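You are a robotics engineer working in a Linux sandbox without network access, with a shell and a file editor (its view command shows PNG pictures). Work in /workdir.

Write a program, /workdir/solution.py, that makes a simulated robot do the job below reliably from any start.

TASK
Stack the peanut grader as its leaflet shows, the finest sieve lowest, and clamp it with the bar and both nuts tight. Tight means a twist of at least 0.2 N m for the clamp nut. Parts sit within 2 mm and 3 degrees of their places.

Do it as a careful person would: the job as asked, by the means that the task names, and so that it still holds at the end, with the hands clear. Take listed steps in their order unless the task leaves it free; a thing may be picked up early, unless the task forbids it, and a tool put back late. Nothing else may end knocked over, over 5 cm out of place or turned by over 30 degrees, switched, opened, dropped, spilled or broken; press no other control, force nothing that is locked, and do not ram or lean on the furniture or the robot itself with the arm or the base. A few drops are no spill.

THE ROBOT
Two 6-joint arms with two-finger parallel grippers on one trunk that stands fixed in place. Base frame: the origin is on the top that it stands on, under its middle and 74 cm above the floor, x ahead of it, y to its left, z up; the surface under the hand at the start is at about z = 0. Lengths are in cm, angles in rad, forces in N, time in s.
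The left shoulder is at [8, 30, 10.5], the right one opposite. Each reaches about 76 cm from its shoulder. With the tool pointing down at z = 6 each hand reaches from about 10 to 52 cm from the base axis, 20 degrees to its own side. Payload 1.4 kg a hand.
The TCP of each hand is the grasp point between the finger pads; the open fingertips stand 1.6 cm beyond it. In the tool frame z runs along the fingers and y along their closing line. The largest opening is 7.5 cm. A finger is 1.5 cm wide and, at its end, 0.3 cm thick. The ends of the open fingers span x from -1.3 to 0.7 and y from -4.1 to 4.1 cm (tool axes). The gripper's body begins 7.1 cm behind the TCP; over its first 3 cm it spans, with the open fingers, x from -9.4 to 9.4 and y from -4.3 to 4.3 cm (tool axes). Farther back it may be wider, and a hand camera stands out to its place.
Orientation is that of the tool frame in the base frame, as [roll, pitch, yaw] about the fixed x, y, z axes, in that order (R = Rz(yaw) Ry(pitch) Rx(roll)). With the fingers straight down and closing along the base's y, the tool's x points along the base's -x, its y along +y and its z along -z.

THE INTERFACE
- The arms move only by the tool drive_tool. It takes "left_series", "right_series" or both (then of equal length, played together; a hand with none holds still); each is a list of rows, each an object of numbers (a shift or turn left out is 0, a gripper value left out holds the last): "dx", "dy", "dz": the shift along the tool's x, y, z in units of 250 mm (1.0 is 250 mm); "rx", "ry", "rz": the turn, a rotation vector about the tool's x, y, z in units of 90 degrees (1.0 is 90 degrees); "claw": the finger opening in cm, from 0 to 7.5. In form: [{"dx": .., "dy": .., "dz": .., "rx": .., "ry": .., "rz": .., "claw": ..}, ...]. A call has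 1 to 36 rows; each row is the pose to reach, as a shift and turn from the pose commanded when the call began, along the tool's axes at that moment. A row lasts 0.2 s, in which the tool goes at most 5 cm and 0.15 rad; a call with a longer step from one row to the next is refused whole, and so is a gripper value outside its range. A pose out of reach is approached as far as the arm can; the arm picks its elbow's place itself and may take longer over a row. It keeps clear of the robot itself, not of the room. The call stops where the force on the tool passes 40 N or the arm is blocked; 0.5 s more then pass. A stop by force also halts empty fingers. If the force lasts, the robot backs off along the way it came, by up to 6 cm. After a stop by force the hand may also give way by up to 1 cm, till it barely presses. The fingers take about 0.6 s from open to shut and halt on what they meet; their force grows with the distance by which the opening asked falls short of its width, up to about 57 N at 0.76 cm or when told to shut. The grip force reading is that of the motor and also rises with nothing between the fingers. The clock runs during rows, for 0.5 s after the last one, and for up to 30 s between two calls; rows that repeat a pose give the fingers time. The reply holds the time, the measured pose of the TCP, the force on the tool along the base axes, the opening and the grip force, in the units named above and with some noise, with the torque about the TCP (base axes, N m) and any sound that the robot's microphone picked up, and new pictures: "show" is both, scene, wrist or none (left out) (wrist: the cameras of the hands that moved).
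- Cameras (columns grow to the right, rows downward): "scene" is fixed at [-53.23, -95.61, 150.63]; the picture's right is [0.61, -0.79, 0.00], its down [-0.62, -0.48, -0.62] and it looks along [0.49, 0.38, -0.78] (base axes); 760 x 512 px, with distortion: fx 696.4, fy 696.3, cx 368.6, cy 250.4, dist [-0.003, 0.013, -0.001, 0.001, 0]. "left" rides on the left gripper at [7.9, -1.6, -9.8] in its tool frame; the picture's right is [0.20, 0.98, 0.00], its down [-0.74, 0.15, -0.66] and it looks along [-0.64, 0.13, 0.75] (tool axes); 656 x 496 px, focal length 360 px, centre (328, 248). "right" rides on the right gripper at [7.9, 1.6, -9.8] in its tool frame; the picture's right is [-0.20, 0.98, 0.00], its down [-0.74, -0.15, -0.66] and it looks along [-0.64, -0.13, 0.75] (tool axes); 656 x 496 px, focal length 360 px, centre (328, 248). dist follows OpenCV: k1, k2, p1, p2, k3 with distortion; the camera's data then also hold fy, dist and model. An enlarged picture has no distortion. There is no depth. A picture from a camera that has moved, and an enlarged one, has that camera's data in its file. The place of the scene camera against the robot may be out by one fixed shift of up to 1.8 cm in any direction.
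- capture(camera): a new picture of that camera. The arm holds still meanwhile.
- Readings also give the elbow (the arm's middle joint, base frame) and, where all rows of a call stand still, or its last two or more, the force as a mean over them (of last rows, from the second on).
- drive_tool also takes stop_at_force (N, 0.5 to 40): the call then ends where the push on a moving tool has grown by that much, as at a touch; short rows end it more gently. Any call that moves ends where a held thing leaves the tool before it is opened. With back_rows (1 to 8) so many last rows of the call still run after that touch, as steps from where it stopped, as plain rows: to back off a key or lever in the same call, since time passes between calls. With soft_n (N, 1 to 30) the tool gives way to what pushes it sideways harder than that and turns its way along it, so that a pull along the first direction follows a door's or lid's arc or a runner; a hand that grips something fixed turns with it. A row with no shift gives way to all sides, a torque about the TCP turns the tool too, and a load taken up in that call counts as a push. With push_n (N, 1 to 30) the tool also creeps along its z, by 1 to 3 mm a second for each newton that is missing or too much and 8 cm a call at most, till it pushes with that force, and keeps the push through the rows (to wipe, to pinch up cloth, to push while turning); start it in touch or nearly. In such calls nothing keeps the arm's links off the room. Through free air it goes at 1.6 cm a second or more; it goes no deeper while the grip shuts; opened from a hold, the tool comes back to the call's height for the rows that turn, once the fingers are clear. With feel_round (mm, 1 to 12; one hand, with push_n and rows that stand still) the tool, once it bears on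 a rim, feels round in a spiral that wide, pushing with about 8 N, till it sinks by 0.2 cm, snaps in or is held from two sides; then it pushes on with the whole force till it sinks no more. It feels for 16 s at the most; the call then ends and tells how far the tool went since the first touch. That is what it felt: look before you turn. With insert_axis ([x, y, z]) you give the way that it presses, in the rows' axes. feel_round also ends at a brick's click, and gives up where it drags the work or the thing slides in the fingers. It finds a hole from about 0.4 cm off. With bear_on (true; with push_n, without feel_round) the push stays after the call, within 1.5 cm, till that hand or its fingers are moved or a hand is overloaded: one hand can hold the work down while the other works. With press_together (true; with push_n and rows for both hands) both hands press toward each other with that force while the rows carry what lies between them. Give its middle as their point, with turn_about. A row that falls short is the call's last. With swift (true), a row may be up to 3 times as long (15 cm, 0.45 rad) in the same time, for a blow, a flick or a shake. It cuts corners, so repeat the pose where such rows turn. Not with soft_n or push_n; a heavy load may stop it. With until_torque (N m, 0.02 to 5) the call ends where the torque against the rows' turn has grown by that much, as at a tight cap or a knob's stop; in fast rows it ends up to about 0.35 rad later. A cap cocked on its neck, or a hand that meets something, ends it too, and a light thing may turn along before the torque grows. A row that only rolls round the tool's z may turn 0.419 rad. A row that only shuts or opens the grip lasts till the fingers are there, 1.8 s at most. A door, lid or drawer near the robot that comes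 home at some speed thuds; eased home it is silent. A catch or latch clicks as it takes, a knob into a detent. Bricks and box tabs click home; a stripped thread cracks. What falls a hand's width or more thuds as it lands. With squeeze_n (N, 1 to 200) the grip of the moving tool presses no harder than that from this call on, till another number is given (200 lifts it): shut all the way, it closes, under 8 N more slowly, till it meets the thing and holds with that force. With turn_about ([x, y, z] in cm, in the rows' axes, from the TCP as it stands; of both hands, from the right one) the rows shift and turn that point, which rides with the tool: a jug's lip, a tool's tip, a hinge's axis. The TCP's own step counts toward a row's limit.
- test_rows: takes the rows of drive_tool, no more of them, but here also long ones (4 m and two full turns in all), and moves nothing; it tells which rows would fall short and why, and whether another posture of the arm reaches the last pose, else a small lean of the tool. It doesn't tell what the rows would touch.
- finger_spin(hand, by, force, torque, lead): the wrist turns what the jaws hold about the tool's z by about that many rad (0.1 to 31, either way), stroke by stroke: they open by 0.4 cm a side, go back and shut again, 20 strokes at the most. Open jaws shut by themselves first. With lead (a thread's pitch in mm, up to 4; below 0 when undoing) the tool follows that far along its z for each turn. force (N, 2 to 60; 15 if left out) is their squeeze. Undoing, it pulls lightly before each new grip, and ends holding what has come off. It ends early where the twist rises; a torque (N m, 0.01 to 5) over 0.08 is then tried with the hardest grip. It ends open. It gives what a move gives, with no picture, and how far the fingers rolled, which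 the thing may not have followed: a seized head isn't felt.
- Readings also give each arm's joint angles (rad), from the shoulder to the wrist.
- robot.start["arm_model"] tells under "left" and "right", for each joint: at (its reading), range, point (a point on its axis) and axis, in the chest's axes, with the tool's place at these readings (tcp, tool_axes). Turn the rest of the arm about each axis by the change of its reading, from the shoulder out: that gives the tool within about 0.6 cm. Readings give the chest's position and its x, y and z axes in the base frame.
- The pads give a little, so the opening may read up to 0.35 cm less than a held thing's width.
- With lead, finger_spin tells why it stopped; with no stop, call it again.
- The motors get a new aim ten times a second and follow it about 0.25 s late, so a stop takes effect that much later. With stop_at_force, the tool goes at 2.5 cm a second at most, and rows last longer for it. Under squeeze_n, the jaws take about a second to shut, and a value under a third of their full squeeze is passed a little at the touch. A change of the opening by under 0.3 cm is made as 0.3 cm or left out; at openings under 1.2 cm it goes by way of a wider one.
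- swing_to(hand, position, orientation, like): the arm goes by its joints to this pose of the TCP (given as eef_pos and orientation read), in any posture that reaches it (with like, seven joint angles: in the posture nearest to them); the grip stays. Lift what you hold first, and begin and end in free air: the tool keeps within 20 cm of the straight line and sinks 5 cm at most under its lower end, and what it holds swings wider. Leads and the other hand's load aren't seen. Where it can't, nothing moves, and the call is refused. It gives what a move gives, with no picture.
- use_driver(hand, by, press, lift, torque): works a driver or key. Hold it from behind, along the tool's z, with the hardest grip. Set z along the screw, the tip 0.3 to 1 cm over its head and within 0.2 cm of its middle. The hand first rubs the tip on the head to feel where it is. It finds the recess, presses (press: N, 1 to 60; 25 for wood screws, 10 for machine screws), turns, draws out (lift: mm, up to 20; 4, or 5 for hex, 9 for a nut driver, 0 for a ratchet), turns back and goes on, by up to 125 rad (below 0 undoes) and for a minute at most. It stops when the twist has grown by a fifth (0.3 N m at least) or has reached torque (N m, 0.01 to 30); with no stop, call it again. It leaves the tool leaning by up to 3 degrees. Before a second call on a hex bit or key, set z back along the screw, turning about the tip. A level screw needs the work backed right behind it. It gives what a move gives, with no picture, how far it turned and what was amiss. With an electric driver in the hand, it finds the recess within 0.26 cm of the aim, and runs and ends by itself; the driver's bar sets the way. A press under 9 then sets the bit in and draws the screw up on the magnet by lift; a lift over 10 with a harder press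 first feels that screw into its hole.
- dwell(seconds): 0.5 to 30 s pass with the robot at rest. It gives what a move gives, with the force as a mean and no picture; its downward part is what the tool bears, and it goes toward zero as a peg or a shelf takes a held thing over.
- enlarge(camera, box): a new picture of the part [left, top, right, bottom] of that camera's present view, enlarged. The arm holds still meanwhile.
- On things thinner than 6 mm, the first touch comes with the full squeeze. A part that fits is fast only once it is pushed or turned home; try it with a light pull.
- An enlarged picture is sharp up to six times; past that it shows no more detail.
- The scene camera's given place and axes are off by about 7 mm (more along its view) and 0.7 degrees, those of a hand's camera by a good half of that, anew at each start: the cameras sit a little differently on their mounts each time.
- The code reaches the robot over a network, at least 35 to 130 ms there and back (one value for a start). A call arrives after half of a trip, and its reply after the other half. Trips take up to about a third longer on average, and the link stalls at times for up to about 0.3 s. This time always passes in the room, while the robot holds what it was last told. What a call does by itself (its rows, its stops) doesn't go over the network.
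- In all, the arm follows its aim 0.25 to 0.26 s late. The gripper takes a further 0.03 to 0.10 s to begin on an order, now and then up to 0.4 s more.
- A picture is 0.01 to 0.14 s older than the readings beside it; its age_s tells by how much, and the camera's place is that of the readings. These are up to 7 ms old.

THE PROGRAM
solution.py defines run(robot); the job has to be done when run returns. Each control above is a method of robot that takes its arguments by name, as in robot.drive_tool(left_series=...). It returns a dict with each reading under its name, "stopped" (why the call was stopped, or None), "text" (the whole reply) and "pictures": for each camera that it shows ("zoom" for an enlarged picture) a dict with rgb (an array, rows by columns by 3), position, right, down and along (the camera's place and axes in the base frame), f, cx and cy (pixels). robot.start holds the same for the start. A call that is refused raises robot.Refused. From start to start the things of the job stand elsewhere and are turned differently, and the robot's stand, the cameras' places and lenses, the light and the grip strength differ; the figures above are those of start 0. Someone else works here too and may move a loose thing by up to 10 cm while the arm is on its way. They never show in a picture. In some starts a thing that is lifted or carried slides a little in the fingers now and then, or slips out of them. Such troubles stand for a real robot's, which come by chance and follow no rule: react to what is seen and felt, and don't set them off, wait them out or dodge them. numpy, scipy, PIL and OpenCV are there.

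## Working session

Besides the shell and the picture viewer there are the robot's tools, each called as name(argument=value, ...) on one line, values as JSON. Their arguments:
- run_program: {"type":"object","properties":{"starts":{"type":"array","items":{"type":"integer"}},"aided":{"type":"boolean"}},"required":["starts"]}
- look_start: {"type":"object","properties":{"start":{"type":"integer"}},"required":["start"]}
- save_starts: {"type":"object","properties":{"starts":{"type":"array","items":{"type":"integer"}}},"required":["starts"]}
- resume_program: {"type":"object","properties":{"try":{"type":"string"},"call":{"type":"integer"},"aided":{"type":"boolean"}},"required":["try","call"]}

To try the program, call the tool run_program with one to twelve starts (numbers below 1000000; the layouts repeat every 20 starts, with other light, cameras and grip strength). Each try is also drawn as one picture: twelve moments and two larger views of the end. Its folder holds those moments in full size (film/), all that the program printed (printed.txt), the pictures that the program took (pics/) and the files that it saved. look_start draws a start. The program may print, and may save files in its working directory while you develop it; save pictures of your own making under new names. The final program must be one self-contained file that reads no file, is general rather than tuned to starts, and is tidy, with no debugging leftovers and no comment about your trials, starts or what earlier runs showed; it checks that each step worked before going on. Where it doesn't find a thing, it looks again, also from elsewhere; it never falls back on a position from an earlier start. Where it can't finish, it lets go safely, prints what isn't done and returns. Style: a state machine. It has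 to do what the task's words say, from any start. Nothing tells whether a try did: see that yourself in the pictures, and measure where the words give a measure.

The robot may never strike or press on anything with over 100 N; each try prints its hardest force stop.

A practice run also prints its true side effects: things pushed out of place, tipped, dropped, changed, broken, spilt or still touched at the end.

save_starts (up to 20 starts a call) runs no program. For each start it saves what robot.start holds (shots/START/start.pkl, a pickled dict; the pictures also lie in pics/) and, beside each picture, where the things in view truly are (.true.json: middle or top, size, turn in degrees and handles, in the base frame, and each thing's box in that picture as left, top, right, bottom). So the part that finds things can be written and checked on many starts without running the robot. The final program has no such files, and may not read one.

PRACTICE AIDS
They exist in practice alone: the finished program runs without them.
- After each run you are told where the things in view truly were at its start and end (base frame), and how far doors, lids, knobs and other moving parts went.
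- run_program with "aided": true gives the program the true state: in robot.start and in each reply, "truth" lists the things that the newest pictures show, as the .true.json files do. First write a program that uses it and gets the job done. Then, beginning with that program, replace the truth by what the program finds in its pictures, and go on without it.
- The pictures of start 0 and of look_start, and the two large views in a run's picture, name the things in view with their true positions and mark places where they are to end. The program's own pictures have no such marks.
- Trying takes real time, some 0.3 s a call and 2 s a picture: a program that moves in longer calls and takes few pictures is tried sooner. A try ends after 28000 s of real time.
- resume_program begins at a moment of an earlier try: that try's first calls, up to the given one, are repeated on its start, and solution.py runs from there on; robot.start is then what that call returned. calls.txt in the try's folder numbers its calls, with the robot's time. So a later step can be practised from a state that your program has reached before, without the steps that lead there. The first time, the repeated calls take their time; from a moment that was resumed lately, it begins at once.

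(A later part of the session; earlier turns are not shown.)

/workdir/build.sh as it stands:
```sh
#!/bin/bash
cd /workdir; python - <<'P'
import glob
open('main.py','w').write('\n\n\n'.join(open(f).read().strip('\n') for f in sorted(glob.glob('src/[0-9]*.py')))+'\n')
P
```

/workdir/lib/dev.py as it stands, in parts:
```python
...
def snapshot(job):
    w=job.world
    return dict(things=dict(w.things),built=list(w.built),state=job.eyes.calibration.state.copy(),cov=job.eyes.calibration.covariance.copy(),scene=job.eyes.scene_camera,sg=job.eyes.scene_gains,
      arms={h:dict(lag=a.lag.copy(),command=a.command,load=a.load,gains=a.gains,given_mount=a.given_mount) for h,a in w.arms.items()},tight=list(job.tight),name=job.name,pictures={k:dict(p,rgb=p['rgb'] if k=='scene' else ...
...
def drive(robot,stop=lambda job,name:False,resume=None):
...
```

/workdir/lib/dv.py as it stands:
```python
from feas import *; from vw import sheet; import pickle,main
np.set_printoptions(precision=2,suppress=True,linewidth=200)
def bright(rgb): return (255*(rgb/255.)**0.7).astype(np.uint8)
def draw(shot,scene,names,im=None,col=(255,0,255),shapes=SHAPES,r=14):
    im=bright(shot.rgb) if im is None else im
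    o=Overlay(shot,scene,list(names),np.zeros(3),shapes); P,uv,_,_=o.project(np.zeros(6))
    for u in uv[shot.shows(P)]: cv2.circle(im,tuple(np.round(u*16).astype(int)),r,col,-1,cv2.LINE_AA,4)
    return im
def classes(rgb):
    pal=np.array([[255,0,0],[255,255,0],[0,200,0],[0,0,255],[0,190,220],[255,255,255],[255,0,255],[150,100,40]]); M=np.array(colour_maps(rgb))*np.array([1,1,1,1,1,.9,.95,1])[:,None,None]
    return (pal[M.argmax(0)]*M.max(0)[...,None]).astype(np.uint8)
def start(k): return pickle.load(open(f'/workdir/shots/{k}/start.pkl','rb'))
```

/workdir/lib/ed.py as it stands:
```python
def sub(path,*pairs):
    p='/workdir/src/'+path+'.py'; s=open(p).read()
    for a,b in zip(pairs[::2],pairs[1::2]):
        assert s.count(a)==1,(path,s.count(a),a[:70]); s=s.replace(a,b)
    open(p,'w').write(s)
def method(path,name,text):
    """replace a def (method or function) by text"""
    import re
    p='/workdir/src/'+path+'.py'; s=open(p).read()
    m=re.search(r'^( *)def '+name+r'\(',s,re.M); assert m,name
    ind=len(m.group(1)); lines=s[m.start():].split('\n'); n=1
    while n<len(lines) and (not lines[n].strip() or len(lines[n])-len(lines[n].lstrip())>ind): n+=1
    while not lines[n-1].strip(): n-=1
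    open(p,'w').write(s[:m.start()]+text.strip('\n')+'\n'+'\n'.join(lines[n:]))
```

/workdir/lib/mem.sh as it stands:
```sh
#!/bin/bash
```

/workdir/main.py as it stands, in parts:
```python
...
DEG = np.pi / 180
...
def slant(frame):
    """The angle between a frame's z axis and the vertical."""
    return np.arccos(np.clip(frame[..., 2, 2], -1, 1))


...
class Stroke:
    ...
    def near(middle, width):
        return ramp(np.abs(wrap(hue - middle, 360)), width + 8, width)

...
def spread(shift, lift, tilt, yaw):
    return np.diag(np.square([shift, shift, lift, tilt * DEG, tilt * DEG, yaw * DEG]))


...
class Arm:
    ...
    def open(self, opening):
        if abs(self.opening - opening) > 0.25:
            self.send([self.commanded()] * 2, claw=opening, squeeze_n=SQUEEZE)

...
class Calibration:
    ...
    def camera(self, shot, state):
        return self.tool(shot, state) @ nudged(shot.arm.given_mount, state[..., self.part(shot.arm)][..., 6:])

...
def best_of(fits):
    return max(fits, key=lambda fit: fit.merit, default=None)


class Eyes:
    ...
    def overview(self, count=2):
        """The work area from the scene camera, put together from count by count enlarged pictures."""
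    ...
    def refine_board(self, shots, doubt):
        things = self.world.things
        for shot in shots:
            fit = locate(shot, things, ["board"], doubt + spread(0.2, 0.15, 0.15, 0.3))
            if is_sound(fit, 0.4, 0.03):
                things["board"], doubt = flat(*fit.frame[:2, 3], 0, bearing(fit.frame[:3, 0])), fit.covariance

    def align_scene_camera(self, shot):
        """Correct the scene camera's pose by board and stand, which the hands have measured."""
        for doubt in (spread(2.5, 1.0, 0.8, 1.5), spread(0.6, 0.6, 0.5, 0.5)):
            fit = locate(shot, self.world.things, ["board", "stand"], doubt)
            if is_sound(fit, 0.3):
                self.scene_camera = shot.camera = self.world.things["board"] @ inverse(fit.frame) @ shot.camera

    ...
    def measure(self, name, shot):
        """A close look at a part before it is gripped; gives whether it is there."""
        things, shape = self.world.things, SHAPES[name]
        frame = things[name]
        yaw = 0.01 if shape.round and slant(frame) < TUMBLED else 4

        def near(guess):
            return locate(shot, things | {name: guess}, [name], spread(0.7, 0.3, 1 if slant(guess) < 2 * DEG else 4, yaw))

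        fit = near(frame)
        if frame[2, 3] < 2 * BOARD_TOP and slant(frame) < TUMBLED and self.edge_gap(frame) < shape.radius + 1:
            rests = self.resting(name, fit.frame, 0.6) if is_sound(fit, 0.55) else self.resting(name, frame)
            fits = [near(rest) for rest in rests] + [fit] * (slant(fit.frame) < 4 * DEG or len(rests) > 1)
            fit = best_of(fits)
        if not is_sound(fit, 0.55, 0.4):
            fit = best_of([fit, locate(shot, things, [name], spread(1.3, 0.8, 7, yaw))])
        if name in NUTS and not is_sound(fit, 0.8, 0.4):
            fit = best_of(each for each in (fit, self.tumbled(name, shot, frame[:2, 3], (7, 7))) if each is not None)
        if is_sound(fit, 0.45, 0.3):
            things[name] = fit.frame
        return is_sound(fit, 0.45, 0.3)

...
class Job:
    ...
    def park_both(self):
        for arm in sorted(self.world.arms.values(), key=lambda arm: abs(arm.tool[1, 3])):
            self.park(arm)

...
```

```bash
cd /workdir; cat src/40_plans.py src/60_arm.py
```

```text
# ---------------------------------------------------------------------------------------------------
# Choosing grips

LEANS = np.arange(10, 76, 5) * DEG
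HOVER = 5.0
DESCENT = np.outer([HOVER, 2, 0], UP)
GOOD_ROOM, LEAST_ROOM = 2.2, 0.3
TUMBLED = 35 * DEG


@dataclass
class Transfer:
    """One pick and place. The goal is the thing's seat, or a stop on the way where the grip can change.

    Lean, side and heading give the grip at the pick; hold is the tool's pose at the goal, in the goal's axes.
    """
    name: str
    arm: "Arm"
    lean: float
    side: float
    heading: float
    goal: np.ndarray
    hold: np.ndarray
    final: bool


@dataclass
class Stroke:
    """The arc of headings along which a hand turns a nut down."""
    arm: "Arm"
    lean: float
    first: float
    last: float
    merit: float

    def tools(self, nut):
        count = int((self.first - self.last) / (6 * DEG)) + 2
        return grip_pose(NUTS[0], nut, np.linspace(self.first, self.last, count), self.lean)


def is_ring(name):
    return name in STACK[:-1]


def grip_opening(name):
    return 2.4 if is_ring(name) else 3.3 if name == "bar" else 4.6


def release_opening(name):
    return 1.6 if is_ring(name) else 3.3 if name == "bar" else 4.2


def grip_pose(name, frame, heading, lean, side=0.0):
    """The tool's pose for a grip: on a ring's wall to one side, on the bar at or before its middle, else centred."""
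    fingers = leaning(0.0, lean)
    pad = fingers @ ([-0.5, 0, 0.4] if is_ring(name) else [0, 0, 1.1])
    lowest = np.minimum((fingers @ [0.6, 0, 1.6])[..., 2], (fingers @ [-0.4, 0, 1.6])[..., 2])
    ahead, aside = (3.0 * side, 0.0) if name == "bar" else (0.0, WALL_MIDDLE * side)
    within = pose(fingers, vector(ahead - pad[..., 0], aside, (1.25 if name in STACK else 0.27) - lowest))
    return pose(upright(frame[:3, 2]) @ turn(2, heading), frame[:3, 3]) @ within


def tumbled_grip(frame, heading, lean):
    """The tool's pose for a grip across the head of a nut that does not stand upright."""
    if np.sin(slant(frame)) > 0.3:
        heading = heading + wrap(bearing(frame[:3, 2]) - heading, np.pi)
    fingers = leaning(heading, lean)
    place = apply(frame, 0.9 * UP) - fingers @ [0, 0, 1.0]
    ground = apply(frame, np.vstack(SHAPES[NUTS[0]].edges)[:, :3])[:, 2].min()
    lowest = place[..., 2] + np.minimum((fingers @ [0.6, 0, 1.6])[..., 2], (fingers @ [-0.4, 0, 1.6])[..., 2])
    return pose(fingers, place + np.maximum(ground + 0.2 - lowest, 0)[..., None] * UP)


def sides_for(name):
    return np.array([1.0, -1.0] if is_ring(name) else [0.0, -1.0, 1.0] if name == "bar" else [0.0])


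def headings_for(name, frame, step):
    if name == "bar":
        return wrap(bearing(upright(frame[:3, 2]).T @ frame[:3, 0]) + np.array([0, np.pi]))
    return np.arange(-165, 166, step) * DEG


def beside(hand, tools):
    """The shift of the held bar that uncovers the studs to the hand's camera."""
    return 2.6 * SIDE[hand] * tools[..., :3, 1] * [1, 1, 0]


def approach(name, hand, tools, side, stand):
    """Shifts from the tool's pose at a seat, in the order in which the thing comes in."""
    if name not in STACK:
        aside = beside(hand, tools) * (name == "bar")
        tip = (POST_TOP - SHOULDER - (0 if name == "bar" else BAR_HEIGHT)) * UP
        return np.stack([aside + tip + 1.8 * UP, aside + tip + 0.6 * UP, 0 * aside + tip, 0 * aside], -2)
    way = side * (tools[..., :3, 1] @ stand[:3, 1]) if is_ring(name) else tools[..., :3, 2] @ stand[:3, 1]
    out = -np.sign(way + 1e-9)[..., None] * stand[:3, 1] * (-1 if is_ring(name) else 1)
    return np.stack([11.5 * out + 2.4 * UP, 7.5 * out + 2.4 * UP, 3.5 * out + 2.2 * UP, 0 * out + 1.6 * UP, 0 * out], -2)


def grip_table(world, name, frame, seat=False, step=5):
    """The room that each grip (arm, lean, side) has on a thing at this pose, and its best heading."""
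    headings = headings_for(name, frame, step)
    lean, side, heading = np.meshgrid(LEANS, sides_for(name), headings, indexing="ij")
    tools = grip_pose(name, frame, heading, lean, side)
    touch = world.bearers(frame) | {name}
    opening = release_opening(name) if seat else grip_opening(name)
    rooms, best = [], []
    for arm in world.arms.values():
        shifts = approach(name, arm.hand, tools, side, world.things["stand"]) if seat else DESCENT
        room = world.clearance(arm, shifted(tools[..., None, :, :], shifts), opening, touch=touch)
        room = np.minimum(room.min(-1), GOOD_ROOM + 1)
        if seat and name in NUTS:
            room = np.min([np.roll(room, back, -1) for back in range(13)], axis=0)
        askew = np.abs(wrap(heading - bearing(frame[:3, 3] - arm_base(arm.hand))))
        merit = np.minimum(room, GOOD_ROOM) + 0.2 * (room - GOOD_ROOM - 1) - 0.1 * askew
        rooms.append(merit.max(-1) + 0.4)
        best.append(headings[merit.argmax(-1)])
    return np.array(rooms), np.array(best)


def free_spots(world, name, count):
    """Poses on the board where a thing could be put down, the roomiest first."""
    board, shape = world.things["board"], SHAPES[name]
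    along, across, yaw = grid(np.arange(-30, 31, 5), np.arange(-12, 13, 4), [0] if shape.round else np.arange(6) * np.pi / 6)
    spots = board @ flat(along, across, BOARD_TOP, yaw)
    points = apply(spots, shape.balls[:, :3])
    room = np.full(len(spots), 7.0)
    for other, frame in world.things.items():
        if other not in (name, "board"):
            room = np.minimum(room, distance(SHAPES[other].solids, frame, points).min(1))
    score = room - 0.08 * norm(spots[:, :2, 3] - [30, 0]) + RANDOM.uniform(0, 2, len(spots))
    return [spots[i] for i in np.argsort(-score) if room[i] > 2.5][:count]


def stops_for(world, name):
    """Where a thing can rest while the grip changes. On the lid's knob, the bar can be taken from the side."""
    stops = free_spots(world, name, 30 if name == "bar" else 10)
    if name == "bar":
        across = bearing(world.things["stand"][:3, 0])
        knob = world.things["lid"][:3, 3] + LID_HEIGHT * UP
        stops += [flat(*knob, across + angle * DEG) for angle in range(40, 141, 10)]
    return stops


def plan_transfer(world, name, seats):
    """The first step of the roomiest way to bring a thing to one of the seats."""
    liking = -0.8 * np.abs(LEANS - (40 if name == "bar" else 35) * DEG)[:, None] - 0.3 * (sides_for(name) > 0) * (name == "bar")
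    frames = [world.things[name]] + seats
    tables = [grip_table(world, name, frame, seat=index > 0) for index, frame in enumerate(frames)]

    def link(first, second):
        rooms = np.minimum(tables[first][0], tables[second][0])
        merit = rooms + 0.1 * (tables[first][0] + tables[second][0]) + liking
        choice = np.unravel_index(merit.argmax(), merit.shape)
        return rooms[choice], choice

    worth = {index: np.inf for index in range(1, len(frames))}
    if max(link(0, index)[0] for index in worth) < 1.3:
        frames += stops_for(world, name)
        tables += [grip_table(world, name, frame, step=15) for frame in frames[len(tables):]]
        for _ in range(2):
            worth |= {stop: max(min(link(stop, onward)[0], value) for onward, value in worth.items()) - 0.3
                      for stop in range(len(seats) + 1, len(frames))}
    goal = max(worth, key=lambda index: min(link(0, index)[0] - 0.3 * (index > len(seats)), worth[index]))
    room, choice = link(0, goal)
    if room < LEAST_ROOM:
        raise Trouble(f"no grip reaches the {name}")
    arm, lean, side = list(world.arms.values())[choice[0]], LEANS[choice[1]], sides_for(name)[choice[2]]
    hold = inverse(frames[goal]) @ grip_pose(name, frames[goal], tables[goal][1][choice], lean, side)
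    return Transfer(name, arm, lean, side, tables[0][1][choice], frames[goal], hold, goal <= len(seats))


def plan_righting(world, name):
    """A transfer that pitches a tumbled nut as near to upright as the hand can, and sets it down to fall flat."""
    frame, spots = world.things[name], np.array(free_spots(world, name, 8))
    heading, lean = grid(np.arange(-150, 151, 15) * DEG, np.arange(-35, 56, 5) * DEG)
    picks, fingers = tumbled_grip(frame, heading, lean), leaning(heading, lean)
    places = pose(fingers, spots[:, None, :3, 3] + 1.3 * UP - fingers @ [0, 0, 1.0])
    tilts = np.arccos(np.clip(frame[:3, 2] @ picks[:, :3, :3] @ fingers[:, 2].T, -1, 1))
    best, plan = -np.inf, None
    for arm in world.arms.values():
        at_pick, at_place = (world.clearance(arm, shifted(tools[..., None, :, :], DESCENT), grip_opening(name),
                                             touch={name}).min(-1) for tools in (picks, places))
        rooms = np.minimum(at_pick[:, None], at_place.max(0))
        merit = np.where(rooms > LEAST_ROOM, np.minimum(rooms, 1.5) - np.maximum(tilts, 0.3) / (15 * DEG), -np.inf)
        merit += RANDOM.uniform(0, 0.1, len(lean))
        pick, place = np.unravel_index(merit.argmax(), merit.shape)
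        if merit[pick, place] > best:
            spot, hold = at_place[:, place].argmax(), inverse(frame) @ picks[pick]
            goal = places[spot, place] @ inverse(hold)
            goal = shifted(goal, (BOARD_TOP - apply(goal, np.vstack(SHAPES[name].edges)[:, :3])[:, 2].min()) * UP)
            best, plan = merit[pick, place], Transfer(name, arm, lean[pick], 0.0, heading[pick], goal, hold, False)
    if plan is None:
        raise Trouble(f"no grip reaches the tumbled {name}")
    return plan


def clamped(load):
    """The load's pose nearest to the one noted that the shut fingers allow: square between them, and centred."""
    frame = load.frame
    for axis in (2, 0) if load.name == "bar" else (2,):
        along = frame[:3, axis]
        frame = nudged(frame, np.r_[0, 0, 0, np.cross(along, along * [1, 0, 1] / norm(along * [1, 0, 1]))])
    return shifted(frame, [0, np.sign(frame[1, 3]) * WALL_MIDDLE * is_ring(load.name) - frame[1, 3], 0])


def tool_for(load, goal, hold):
    """The tool's pose that brings the load to a goal, held about as planned."""
    yaw = bearing((hold @ load.frame)[:3, 0])
    return goal @ flat(0, 0, 0, yaw if SHAPES[load.name].round else np.pi * np.round(yaw / np.pi)) @ inverse(load.frame)


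def orbit(tool, frame, angles):
    """The tool's poses as it turns about a frame's z axis."""
    return frame @ flat(0, 0, 0, angles) @ inverse(frame) @ tool


def best_stroke(world, arms, leans, nut):
    """The long and roomy stroke that turns a nut down best."""
    headings = np.arange(-165, 166, 5) * DEG
    tools = grip_pose(NUTS[0], nut, *np.meshgrid(headings, leans))
    strokes = []
    for arm in arms:
        rooms = np.min([world.clearance(arm, shifted(tools, rise * UP), release_opening(NUTS[0]), touch=set(world.things))
                        for rise in (0, 1.5)], axis=0)
        for lean, room in zip(leans, rooms):
            for count in range(5, 27):
                least = np.lib.stride_tricks.sliding_window_view(room, count).min(1)
                start = least.argmax()
                merit = 3 * min(least[start], 1.6) + 0.2 * least[start] + 0.12 * count - 3 * abs(lean - 35 * DEG)
                if least[start] > LEAST_ROOM:
                    strokes.append(Stroke(arm, lean, headings[start + count - 1], headings[start], merit))
    if not strokes:
        raise Trouble("no hand has room to turn the nut")
    return max(strokes, key=lambda stroke: stroke.merit)


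def view_poses(world, arm, target, nearest, farthest, opening):
    """Tool poses with room to spare from which the hand's camera has a point in view below the fingers."""
    count = 1500
    radial = bearing(target - arm_base(arm.hand))
    rot = leaning(radial + RANDOM.uniform(-1.6, 1.6, count), RANDOM.uniform(-10, 50, count) * DEG,
                  RANDOM.uniform(-0.3, 0.3, count))
    rays = vector(RANDOM.uniform(-0.25, 0.25, count), RANDOM.uniform(-0.38, -0.15, count), 1)
    within = apply(arm.mount, rays * RANDOM.uniform(nearest, farthest, (count, 1)))
    tools = pose(rot, target - (rot @ within[..., None])[..., 0])
    return tools[(world.clearance(arm, tools, opening) > 3.5) & (tools[:, 2, 3] > 9)]


def rest_pose(world, arm, height=18.0):
    """A pose out of the other arm's way, swung as far outward as there is room."""
    swing = SIDE[arm.hand] * np.array([45, 35, 25, 15, 5, 0, -10]) * DEG
    tools = pose(leaning(swing, (height - 3) * 1.2 * DEG), arm_base(arm.hand) + vector(30 * np.cos(swing), 30 * np.sin(swing), height - 10.5))
    return tools[np.argmax(np.minimum(world.clearance(arm, tools, 2.4), 3.0))]
# ---------------------------------------------------------------------------------------------------
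# Driving the arms

FRICTION = np.array([0.006, 0.022, 0.02, 0.026, 0.019, 0.017])
SQUEEZE = 200


class Arm:
    """One arm. Its joints are soft, so commands lead the wanted angles by what friction holds back."""

    def __init__(self, robot, hand):
        self.robot, self.hand, self.reply = robot, hand, robot.start
        picture = robot.start["pictures"][hand]
        self.given_mount = inverse(self.reading) @ camera_pose(picture)
        self.mount, self.offsets = self.given_mount, np.zeros(6)
        self.gains = white_balance(picture["rgb"])
        self.lag = np.array([-FRICTION, FRICTION])
        self.command = None
        self.load = None

    @property
    def reading(self):
        rot = Rotation.from_euler("xyz", self.reply[self.hand + "_orientation"]).as_matrix()
        return pose(rot, self.reply[self.hand + "_eef_pos"])

    @property
    def joints(self):
        return joints_for(self.hand, self.reading)

    @property
    def tool(self):
        """Where the tool truly is, as far as the calibration knows."""
        return forward(self.hand, self.joints + self.offsets)

    @property
    def opening(self):
        return self.reply[self.hand + "_opening"]

    @property
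    def twist(self):
        """The torque on the tool about the vertical."""
        return self.reply[self.hand + "_wrist_torque"][2]

    def commanded(self):
        """The commanded pose; where that is unknown, the arm is first told to stay as it is."""
        if self.command is None:
            here, keys = self.reading, ("_eef_pos", "_orientation", "_joint angles")
            position, orientation, like = (list(self.reply[self.hand + key]) for key in keys)
            try:
                self.reply = self.robot.swing_to(hand=self.hand, position=position, orientation=orientation, like=like)
            except self.robot.Refused:
                pass
            self.command = here
        return self.command

    def send(self, commands, claw=None, **options):
        commands = through(self.commanded(), commands, 4.5, 0.14)
        for first in range(0, len(commands), 36):
            batch = commands[first:first + 36]
            steps = offset(np.eye(4), inverse(self.command) @ batch) / ([25] * 3 + [np.pi / 2] * 3)
            rows = [dict(zip(("dx", "dy", "dz", "rx", "ry", "rz"), step.tolist())) for step in steps]
            if claw is not None:
                rows[0]["claw"] = float(claw)
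            self.reply = self.robot.drive_tool(**{self.hand + "_series": rows}, **options)
            self.command = batch[-1]
            if self.reply["stopped"] or "out of reach" in self.reply["text"]:
                self.command = None
                raise Trouble(f"the {self.hand} hand was stopped ({self.reply['stopped'] or 'out of reach'})")

    def follow(self, tools, free=True):
        """Move through true tool poses. In free air, the friction is learnt from where the joints come to rest."""
        push = joints_for(self.hand, self.commanded()) - self.joints
        held, run, commands = self.joints, np.zeros(6), []
        for aim in joints_for(self.hand, np.asarray(tools)) - self.offsets:
            change = np.where(np.abs(aim - held) > 0.0015, aim - held, 0)
            push = np.where(change == 0, 0.5 * push, np.where(change > 0, self.lag[1], self.lag[0]))
            run, held = np.where(run * change > 0, run, 0) + change, held + change
            commands.append(np.clip(held + push, JOINT_LOW + 0.01, JOINT_HIGH - 0.01))
        self.send(forward(self.hand, np.array(commands + commands[-1:] * 2)))
        if free:
            if norm(self.tool[:3, 3] - tools[-1][:3, 3]) > 2.0:
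                raise Trouble(f"the {self.hand} hand is held back")
            observed = commands[-1] - self.joints
            for lag, sign in zip(self.lag, (-1, 1)):
                sound = (sign * run > 0.012) & (np.abs(observed - sign * FRICTION) < FRICTION)
                lag[sound] += 0.5 * (observed - lag)[sound]

    def line(self, goal, shift=1.5, free=True):
        self.follow(straight(self.tool, goal, shift), free)

    def settle(self, goal, tolerance=0.07, tries=5):
        """Creep up on a pose in free air. A twitch of the last joint makes the arm take even the smallest step."""
        aim = joints_for(self.hand, goal) - self.offsets
        for _ in range(tries):
            error = offset(self.tool, goal)
            if norm(error[:3] * [1, 1, 0.5]) < tolerance and norm(error[3:]) < 0.003 + tolerance / 10:
                break
            short = aim - self.joints
            push = joints_for(self.hand, self.commanded()) - self.joints
            lag = np.where(short > 0, self.lag[1], self.lag[0])
            push = np.where(np.abs(short) > 0.0017, np.where(push / lag > 0.7, push, 0.7 * lag) + 0.75 * short, 0.6 * push)
            twitch = np.copysign(0.022, push) * (np.arange(6) == 5)
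            self.send(forward(self.hand, self.joints + np.array([push, push - twitch, push])))

    def relax(self):
        """Stop pushing: command the pose that the arm has."""
        self.send([self.reading])

    def open(self, opening):
        if abs(self.opening - opening) > 0.25:
            self.send([self.commanded()] * 2, claw=opening, squeeze_n=SQUEEZE)

    def shut(self, squeeze=SQUEEZE):
        self.send([self.commanded()] * 2, claw=0, squeeze_n=squeeze)

    def shot(self, picture, masked=True):
        tool = self.tool
        shot = Shot(picture, tool @ self.mount, self.gains)
        shot.arm, shot.joints = self, self.joints
        for hull in gripper_hulls(self.opening) if masked else ():
            shot.blank_hull(apply(tool, hull), 5)
        return shot

    def look(self):
        self.send([self.commanded()], show="wrist")
        return self.shot(self.reply["pictures"][self.hand])


class Calibration:
    """A Kalman filter over each arm's joint offsets and camera mount, and the stand's place and turn."""

    def __init__(self, world):
        self.world = world
        self.state = np.zeros(27)
        self.covariance = np.diag(np.square(([0.03] * 6 + [0.35] * 3 + [0.009] * 3) * 2 + [1, 1, 1]))

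    @staticmethod
    def part(arm):
        return slice(0, 12) if arm.hand == "left" else slice(12, 24)

    def tool(self, shot, state):
        return forward(shot.arm.hand, shot.joints + state[..., self.part(shot.arm)][..., :6])

    def camera(self, shot, state):
        return self.tool(shot, state) @ nudged(shot.arm.given_mount, state[..., self.part(shot.arm)][..., 6:])

    @staticmethod
    def stand(state):
        return flat(state[..., 24], state[..., 25], BOARD_TOP, state[..., 26])

    def reset_stand(self, frame, shift, yaw):
        """Start anew from a guess at the stand's pose."""
        self.state[24:] = *frame[:2, 3], bearing(frame[:3, 0])
        self.covariance[24:], self.covariance[:, 24:] = 0, 0
        self.covariance[24:, 24:] = np.diag(np.square([shift, shift, yaw]))
        self.publish()

    def loosen(self, shift, yaw):
        """Allow for the stand having been pushed a little."""
        self.covariance[24:, 24:] += np.diag(np.square([shift, shift, yaw]))

    def linearised(self, shot, expected, seen, state):
        """The misfit between a frame that the state expects and the camera saw, its slopes, and the joints' play."""
        states = state + 1e-5 * np.vstack([np.zeros(27), np.eye(27)])
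        misfits = offset(expected(states), self.camera(shot, states) @ inverse(shot.camera) @ seen)
        slopes = (misfits[1:] - misfits[0]).T / 1e-5
        joints = slopes[:, self.part(shot.arm)][:, :6]
        return misfits[0], slopes, joints @ joints.T * 0.003 ** 2 + spread(0.04, 0.04, 0.15, 0.15)

    def doubt(self, shot):
        """The covariance of the stand's pose as a shot would show it."""
        _, slopes, play = self.linearised(shot, self.stand, self.stand(self.state), self.state)
        return slopes @ self.covariance @ slopes.T + play

    def observe(self, shot, expected, fit):
        state = self.state
        for _ in range(3):
            misfit, slopes, play = self.linearised(shot, expected, fit.frame, state)
            gain = self.covariance @ slopes.T @ np.linalg.inv(slopes @ self.covariance @ slopes.T + play + 2 * fit.covariance)
            state = self.state - gain @ (misfit + slopes @ (self.state - state))
        self.state, self.covariance = state, self.covariance - gain @ slopes @ self.covariance
        self.publish()

    def publish(self):
        world = self.world
        for arm in world.arms.values():
            own = self.state[self.part(arm)]
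            arm.offsets, arm.mount = own[:6], nudged(arm.given_mount, own[6:])
        if "stand" in world.things:
            change = self.stand(self.state) @ inverse(world.things["stand"])
            for name in ["stand"] + world.built:
                world.things[name] = change @ world.things[name]
```

```bash
cd /workdir; cat lib/vf.py lib/lg.sh lib/feas.py | head -120; ls runs | tail -20; ls shots; ls runs/028_start3 | head -50
```

```text
"""usage: vf.py RUN [-c] fit ids | sID ...   (-c: crop round the fit)"""
import sys,glob; sys.path.insert(0,'/workdir/lib')
from dv import *
def rundir(r):
    g=sorted(glob.glob(f'/workdir/runs/{r}*')); return g[-1]
def fits(d):
    out=[]; f=open(d+'/fits.pkl','rb')
    while True:
        try: out.append(pickle.load(f))
        except EOFError: return out
def load_shot(d,sid,cam):
    s=pickle.load(open(f'{d}/s{sid}.pkl','rb')); rgb=cv2.imdecode(s['jpg'],1)
    sh=Shot(dict(rgb=rgb,f=s['f'],cx=s['c'][0],cy=s['c'][1]),cam,s['gains']); sh.free=np.unpackbits(s['free'])[:rgb.shape[0]*rgb.shape[1]].reshape(rgb.shape[:2]); sh.meta=s; return sh
def picture(d,F,i,crop=False,raw=False):
    sid,cam,scene,names,cov,frame,shapes,fit=F[i]; shapes=shapes or SHAPES; sh=load_shot(d,sid,cam)
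    fr=scene[names[0]] if frame is None else frame; mv=nudged(fr,fit.step)@inverse(fr)
    after=scene|{n:mv@scene[n] for n in names}
    im=bright(sh.rgb); im=(im*(0.75+0.25*sh.free[...,None])).astype(np.uint8)
    if not raw:
        im=draw(sh,scene,names,im,(0,255,255),shapes,8); im=draw(sh,after,names,im,(255,0,255),shapes,12)
    if crop:
        uv=Overlay(sh,{n:after[n] for n in names},names,np.zeros(3),shapes).project(np.zeros(6))[1]
        uv=np.clip(uv,0,im.shape[1::-1]); c=(uv.min(0)+uv.max(0))/2; h=max(np.ptp(uv,axis=0).max()*0.7,40)
        k=250/h; im=cv2.warpAffine(im,np.array([[k,0,250-k*c[0]],[0,k,250-k*c[1]]]),(500,500),flags=cv2.INTER_CUBIC)
    return im,f'{i} s{sid} {names[0]} ev{fit.evidence:.2f} m{fit.matched:.2f} s{fit.seen:.2f}'
if __name__=='__main__':
    d=rundir(sys.argv[1]); F=fits(d); a=[x for x in sys.argv[2:] if not x.startswith('-')]; ims=[]; L=[]
    for x in a:
        if x[0]=='s': im,l=bright(load_shot(d,int(x[1:]),np.eye(4)).rgb),x
        else: im,l=picture(d,F,int(x),'-c' in sys.argv,'-r' in sys.argv)
        ims.append(im); L.append(l)
    cols=min(len(ims),3 if '-c' in sys.argv or len(ims)>4 else 2); w=max(i.shape[1] for i in ims)*cols
    sheet(ims,'/workdir/view/a.png',cols,min(1,1600/w),L)
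#!/bin/bash
# lg.sh RUN : the log without fit lines
grep -v "^        fit" /workdir/runs/$1*/log.txt | cut -c1-${W:-165}
import sys,json,time; sys.path.insert(0,'/workdir')
from main import *
class A:
    def __init__(s,h): s.hand=h; s.offsets=np.zeros(6); s.tool=from_params(np.array([29,30*SIDE[h],20,0,.3,0]))
NAMES={'grader stand':'stand','catch pan':'pan','blue sieve':'blue','green sieve':'green','yellow sieve':'yellow','red sieve':'red','grader lid':'lid','clamp bar':'bar','peanut grader board':'board'}
def from_truth(TT):
    out={}; nuts=list(NUTS)
    for t in TT:
        n=NAMES.get(t['name']) or (nuts.pop(0) if t['name']=='clamp nut' else None)
        if n: out[n]=flat(*t['centre'][:2],t['centre'][2]-SHAPES[n].height/2,t['yaw']*DEG); out[n+'_tilt']=t['tilt']
    b=out.get('board')
    for n in [k for k in out if k.endswith('_tilt')]:
        t=out.pop(n)*DEG; n=n[:-5]
        if t>2*DEG and b is not None:
            p=apply(inverse(b),out[n][:3,3]); d=b[:3,0]*np.sign(p[0]) if abs(p[0])-38>abs(p[1])-17 else b[:3,1]*np.sign(p[1])
            if n=='bar': d=out[n][:3,0]*np.sign(d@out[n][:3,0])
            R=upright(UP*np.cos(t)+d*np.sin(t)); c=out[n][:3,3]+UP*SHAPES[n].height/2
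            out[n]=pose(R@out[n][:3,:3],c-R[:,2]*SHAPES[n].height/2)
    return out
def layout(k): return from_truth(json.load(open(f'/workdir/shots/{k}/pics/000_scene.true.json'))['things'])
if __name__=='__main__':
  for k in range(20):
    w=World(); w.things=layout(k); w.arms={h:A(h) for h in SIDE}; S=w.things['stand']; out=[]; t0=time.time()
    for i,n in enumerate(STACK+('bar',)+NUTS):
        if n not in w.things: continue
        z=1.4+2.8*i if n in STACK else 18 if n=='bar' else 19.2; best=[]
        for px in ((7,-7) if n in NUTS else (0,)):
          seat=S@flat(px,0,z); b=(-999,)
          for h,a in w.arms.items():
            o=w.arms['left' if h=='right' else 'right']; o.tool=from_params(np.array([22,47*SIDE[o.hand],20,0,.3,0]))
            leans=np.arange(10,46,5)*DEG; sides=[1,-1] if n in STACK[:-1] else [0]
            H=headings_for(n,w.things[n]); L,Sd,HH=np.meshgrid(leans,sides,H,indexing='ij')
            T=grip_pose(n,w.things[n],HH,L,Sd); c=np.minimum(w.clearance(a,T,grip_opening(n),touch=[n]),w.clearance(a,shifted(T,5*UP),grip_opening(n),touch=[n])); cp=c.max(-1)
            H2=headings_for(n,seat); L,Sd,HH=np.meshgrid(leans,sides,H2,indexing='ij'); keep=w.things.pop(n)
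            T=grip_pose(n,seat,HH,L,Sd); c2=np.max([w.clearance(a,shifted(T[...,None,:,:],entry_shifts(n,T,Sd,S,way+0*Sd)),release_opening(n),touch=list(STACK)+['bar']*(n in NUTS)).min(-1) for way in ((1,-1) if n=='lid' else (1,))],0); cq=c2.max(-1); w.things[n]=keep
            m=np.minimum(cp,cq); j=np.unravel_index(m.argmax(),m.shape)
            b=max(b,(m[j],h[0],int(round(leans[j[0]]/DEG)),cp[j],cq[j]))
          best.append(b)
        w.things[n]=seat; b=max(best)
        out.append(f"{n[:3]} {b[1]}{b[2]} {b[3]:.1f}/{b[4]:.1f}"+('!!' if b[0]<0.8 else ''))
    print(k,' | '.join(out),f'{time.time()-t0:.0f}s')
016_start4
017_start4
018_start19
019_start19
020_start19
021_start19
022_start19
023_start19
024_start19
024_start4
025_start19
026_start19
027_start19
027_start4
028_start0
028_start13
028_start3
028_start4
028_start7
028_start9
0
1
10
11
12
13
14
15
16
17
18
19
2
3
4
5
6
7
8
9
calls.txt
film
film.png
fits.pkl
log.txt
moves.pkl
pics
printed.txt
s0.pkl
s1.pkl
s10.pkl
s11.pkl
s13.pkl
s15.pkl
s16.pkl
s18.pkl
s2.pkl
s20.pkl
s21.pkl
s23.pkl
s24.pkl
s25.pkl
s27.pkl
s28.pkl
s3.pkl
s30.pkl
s31.pkl
s33.pkl
s34.pkl
s35.pkl
s36.pkl
s38.pkl
s39.pkl
s4.pkl
s41.pkl
s42.pkl
s44.pkl
s45.pkl
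s47.pkl
s48.pkl
s5.pkl
s50.pkl
s51.pkl
s53.pkl
s54.pkl
s56.pkl
s57.pkl
s59.pkl
s6.pkl
s60.pkl
```

```bash
cd /workdir; PYTHONPATH=lib python - <<'P'
from ed import *
sub('70_eyes','''            fits = [near(rest) for rest in rests] + [fit] * (slant(fit.frame) < 4 * DEG or len(rests) > 1)
            fit = best_of(fits)
''','''            plausible = [fit] if slant(fit.frame) < 4 * DEG or len(rests) > 1 else []
            fit = best_of([near(rest) for rest in rests] + plausible)
''')
P
cat >> lib/dev.py <<'P'
def pack(sh): return dict(png=cv2.imencode('.png',sh.rgb)[1],f=sh.focal,c=sh.centre+.5,gains=sh.gains,free=np.packbits(sh.free),camera=sh.camera,hand=getattr(getattr(sh,'arm',None),'hand','scene'))
def stock_dump():
    """stop at take_stock and save all that it would work on"""
    def take_stock(s):
        eyes=s.eyes; s.park_both()
        for shot in s.shots: shot.camera=eyes.calibration.camera(shot,eyes.calibration.state)
        eyes.refine_board(s.shots,spread(2.5,0.01,0.01,1.5)); ov=eyes.overview(); eyes.align_scene_camera(ov); small=eyes.overview(1); big=eyes.overview(3)
        s.robot.capture(camera='scene')
        pickle.dump(dict(shots=[pack(x) for x in [ov]+s.shots],small=pack(small),big=pack(big),things=s.world.things,truth=s.robot.truth,snap=snapshot(s),arms={h:(a.tool,a.offsets,a.mount) for h,a in s.world.arms.items()}),open('stock.pkl','wb'))
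    Job.take_stock=take_stock
P
./build.sh; cat > solution.py <<'P'
import sys; sys.path.insert(0,'/workdir/lib')
from dev import *
def run(robot): stock_dump(); drive(robot)
P
cat lib/mem.sh; pgrep -f mem.sh; df -h /workdir | tail -1; du -sh runs
```

```text
#!/bin/bash
6352
/dev/vda        252G  2.9G   79G   4% /
1.3G	runs
```

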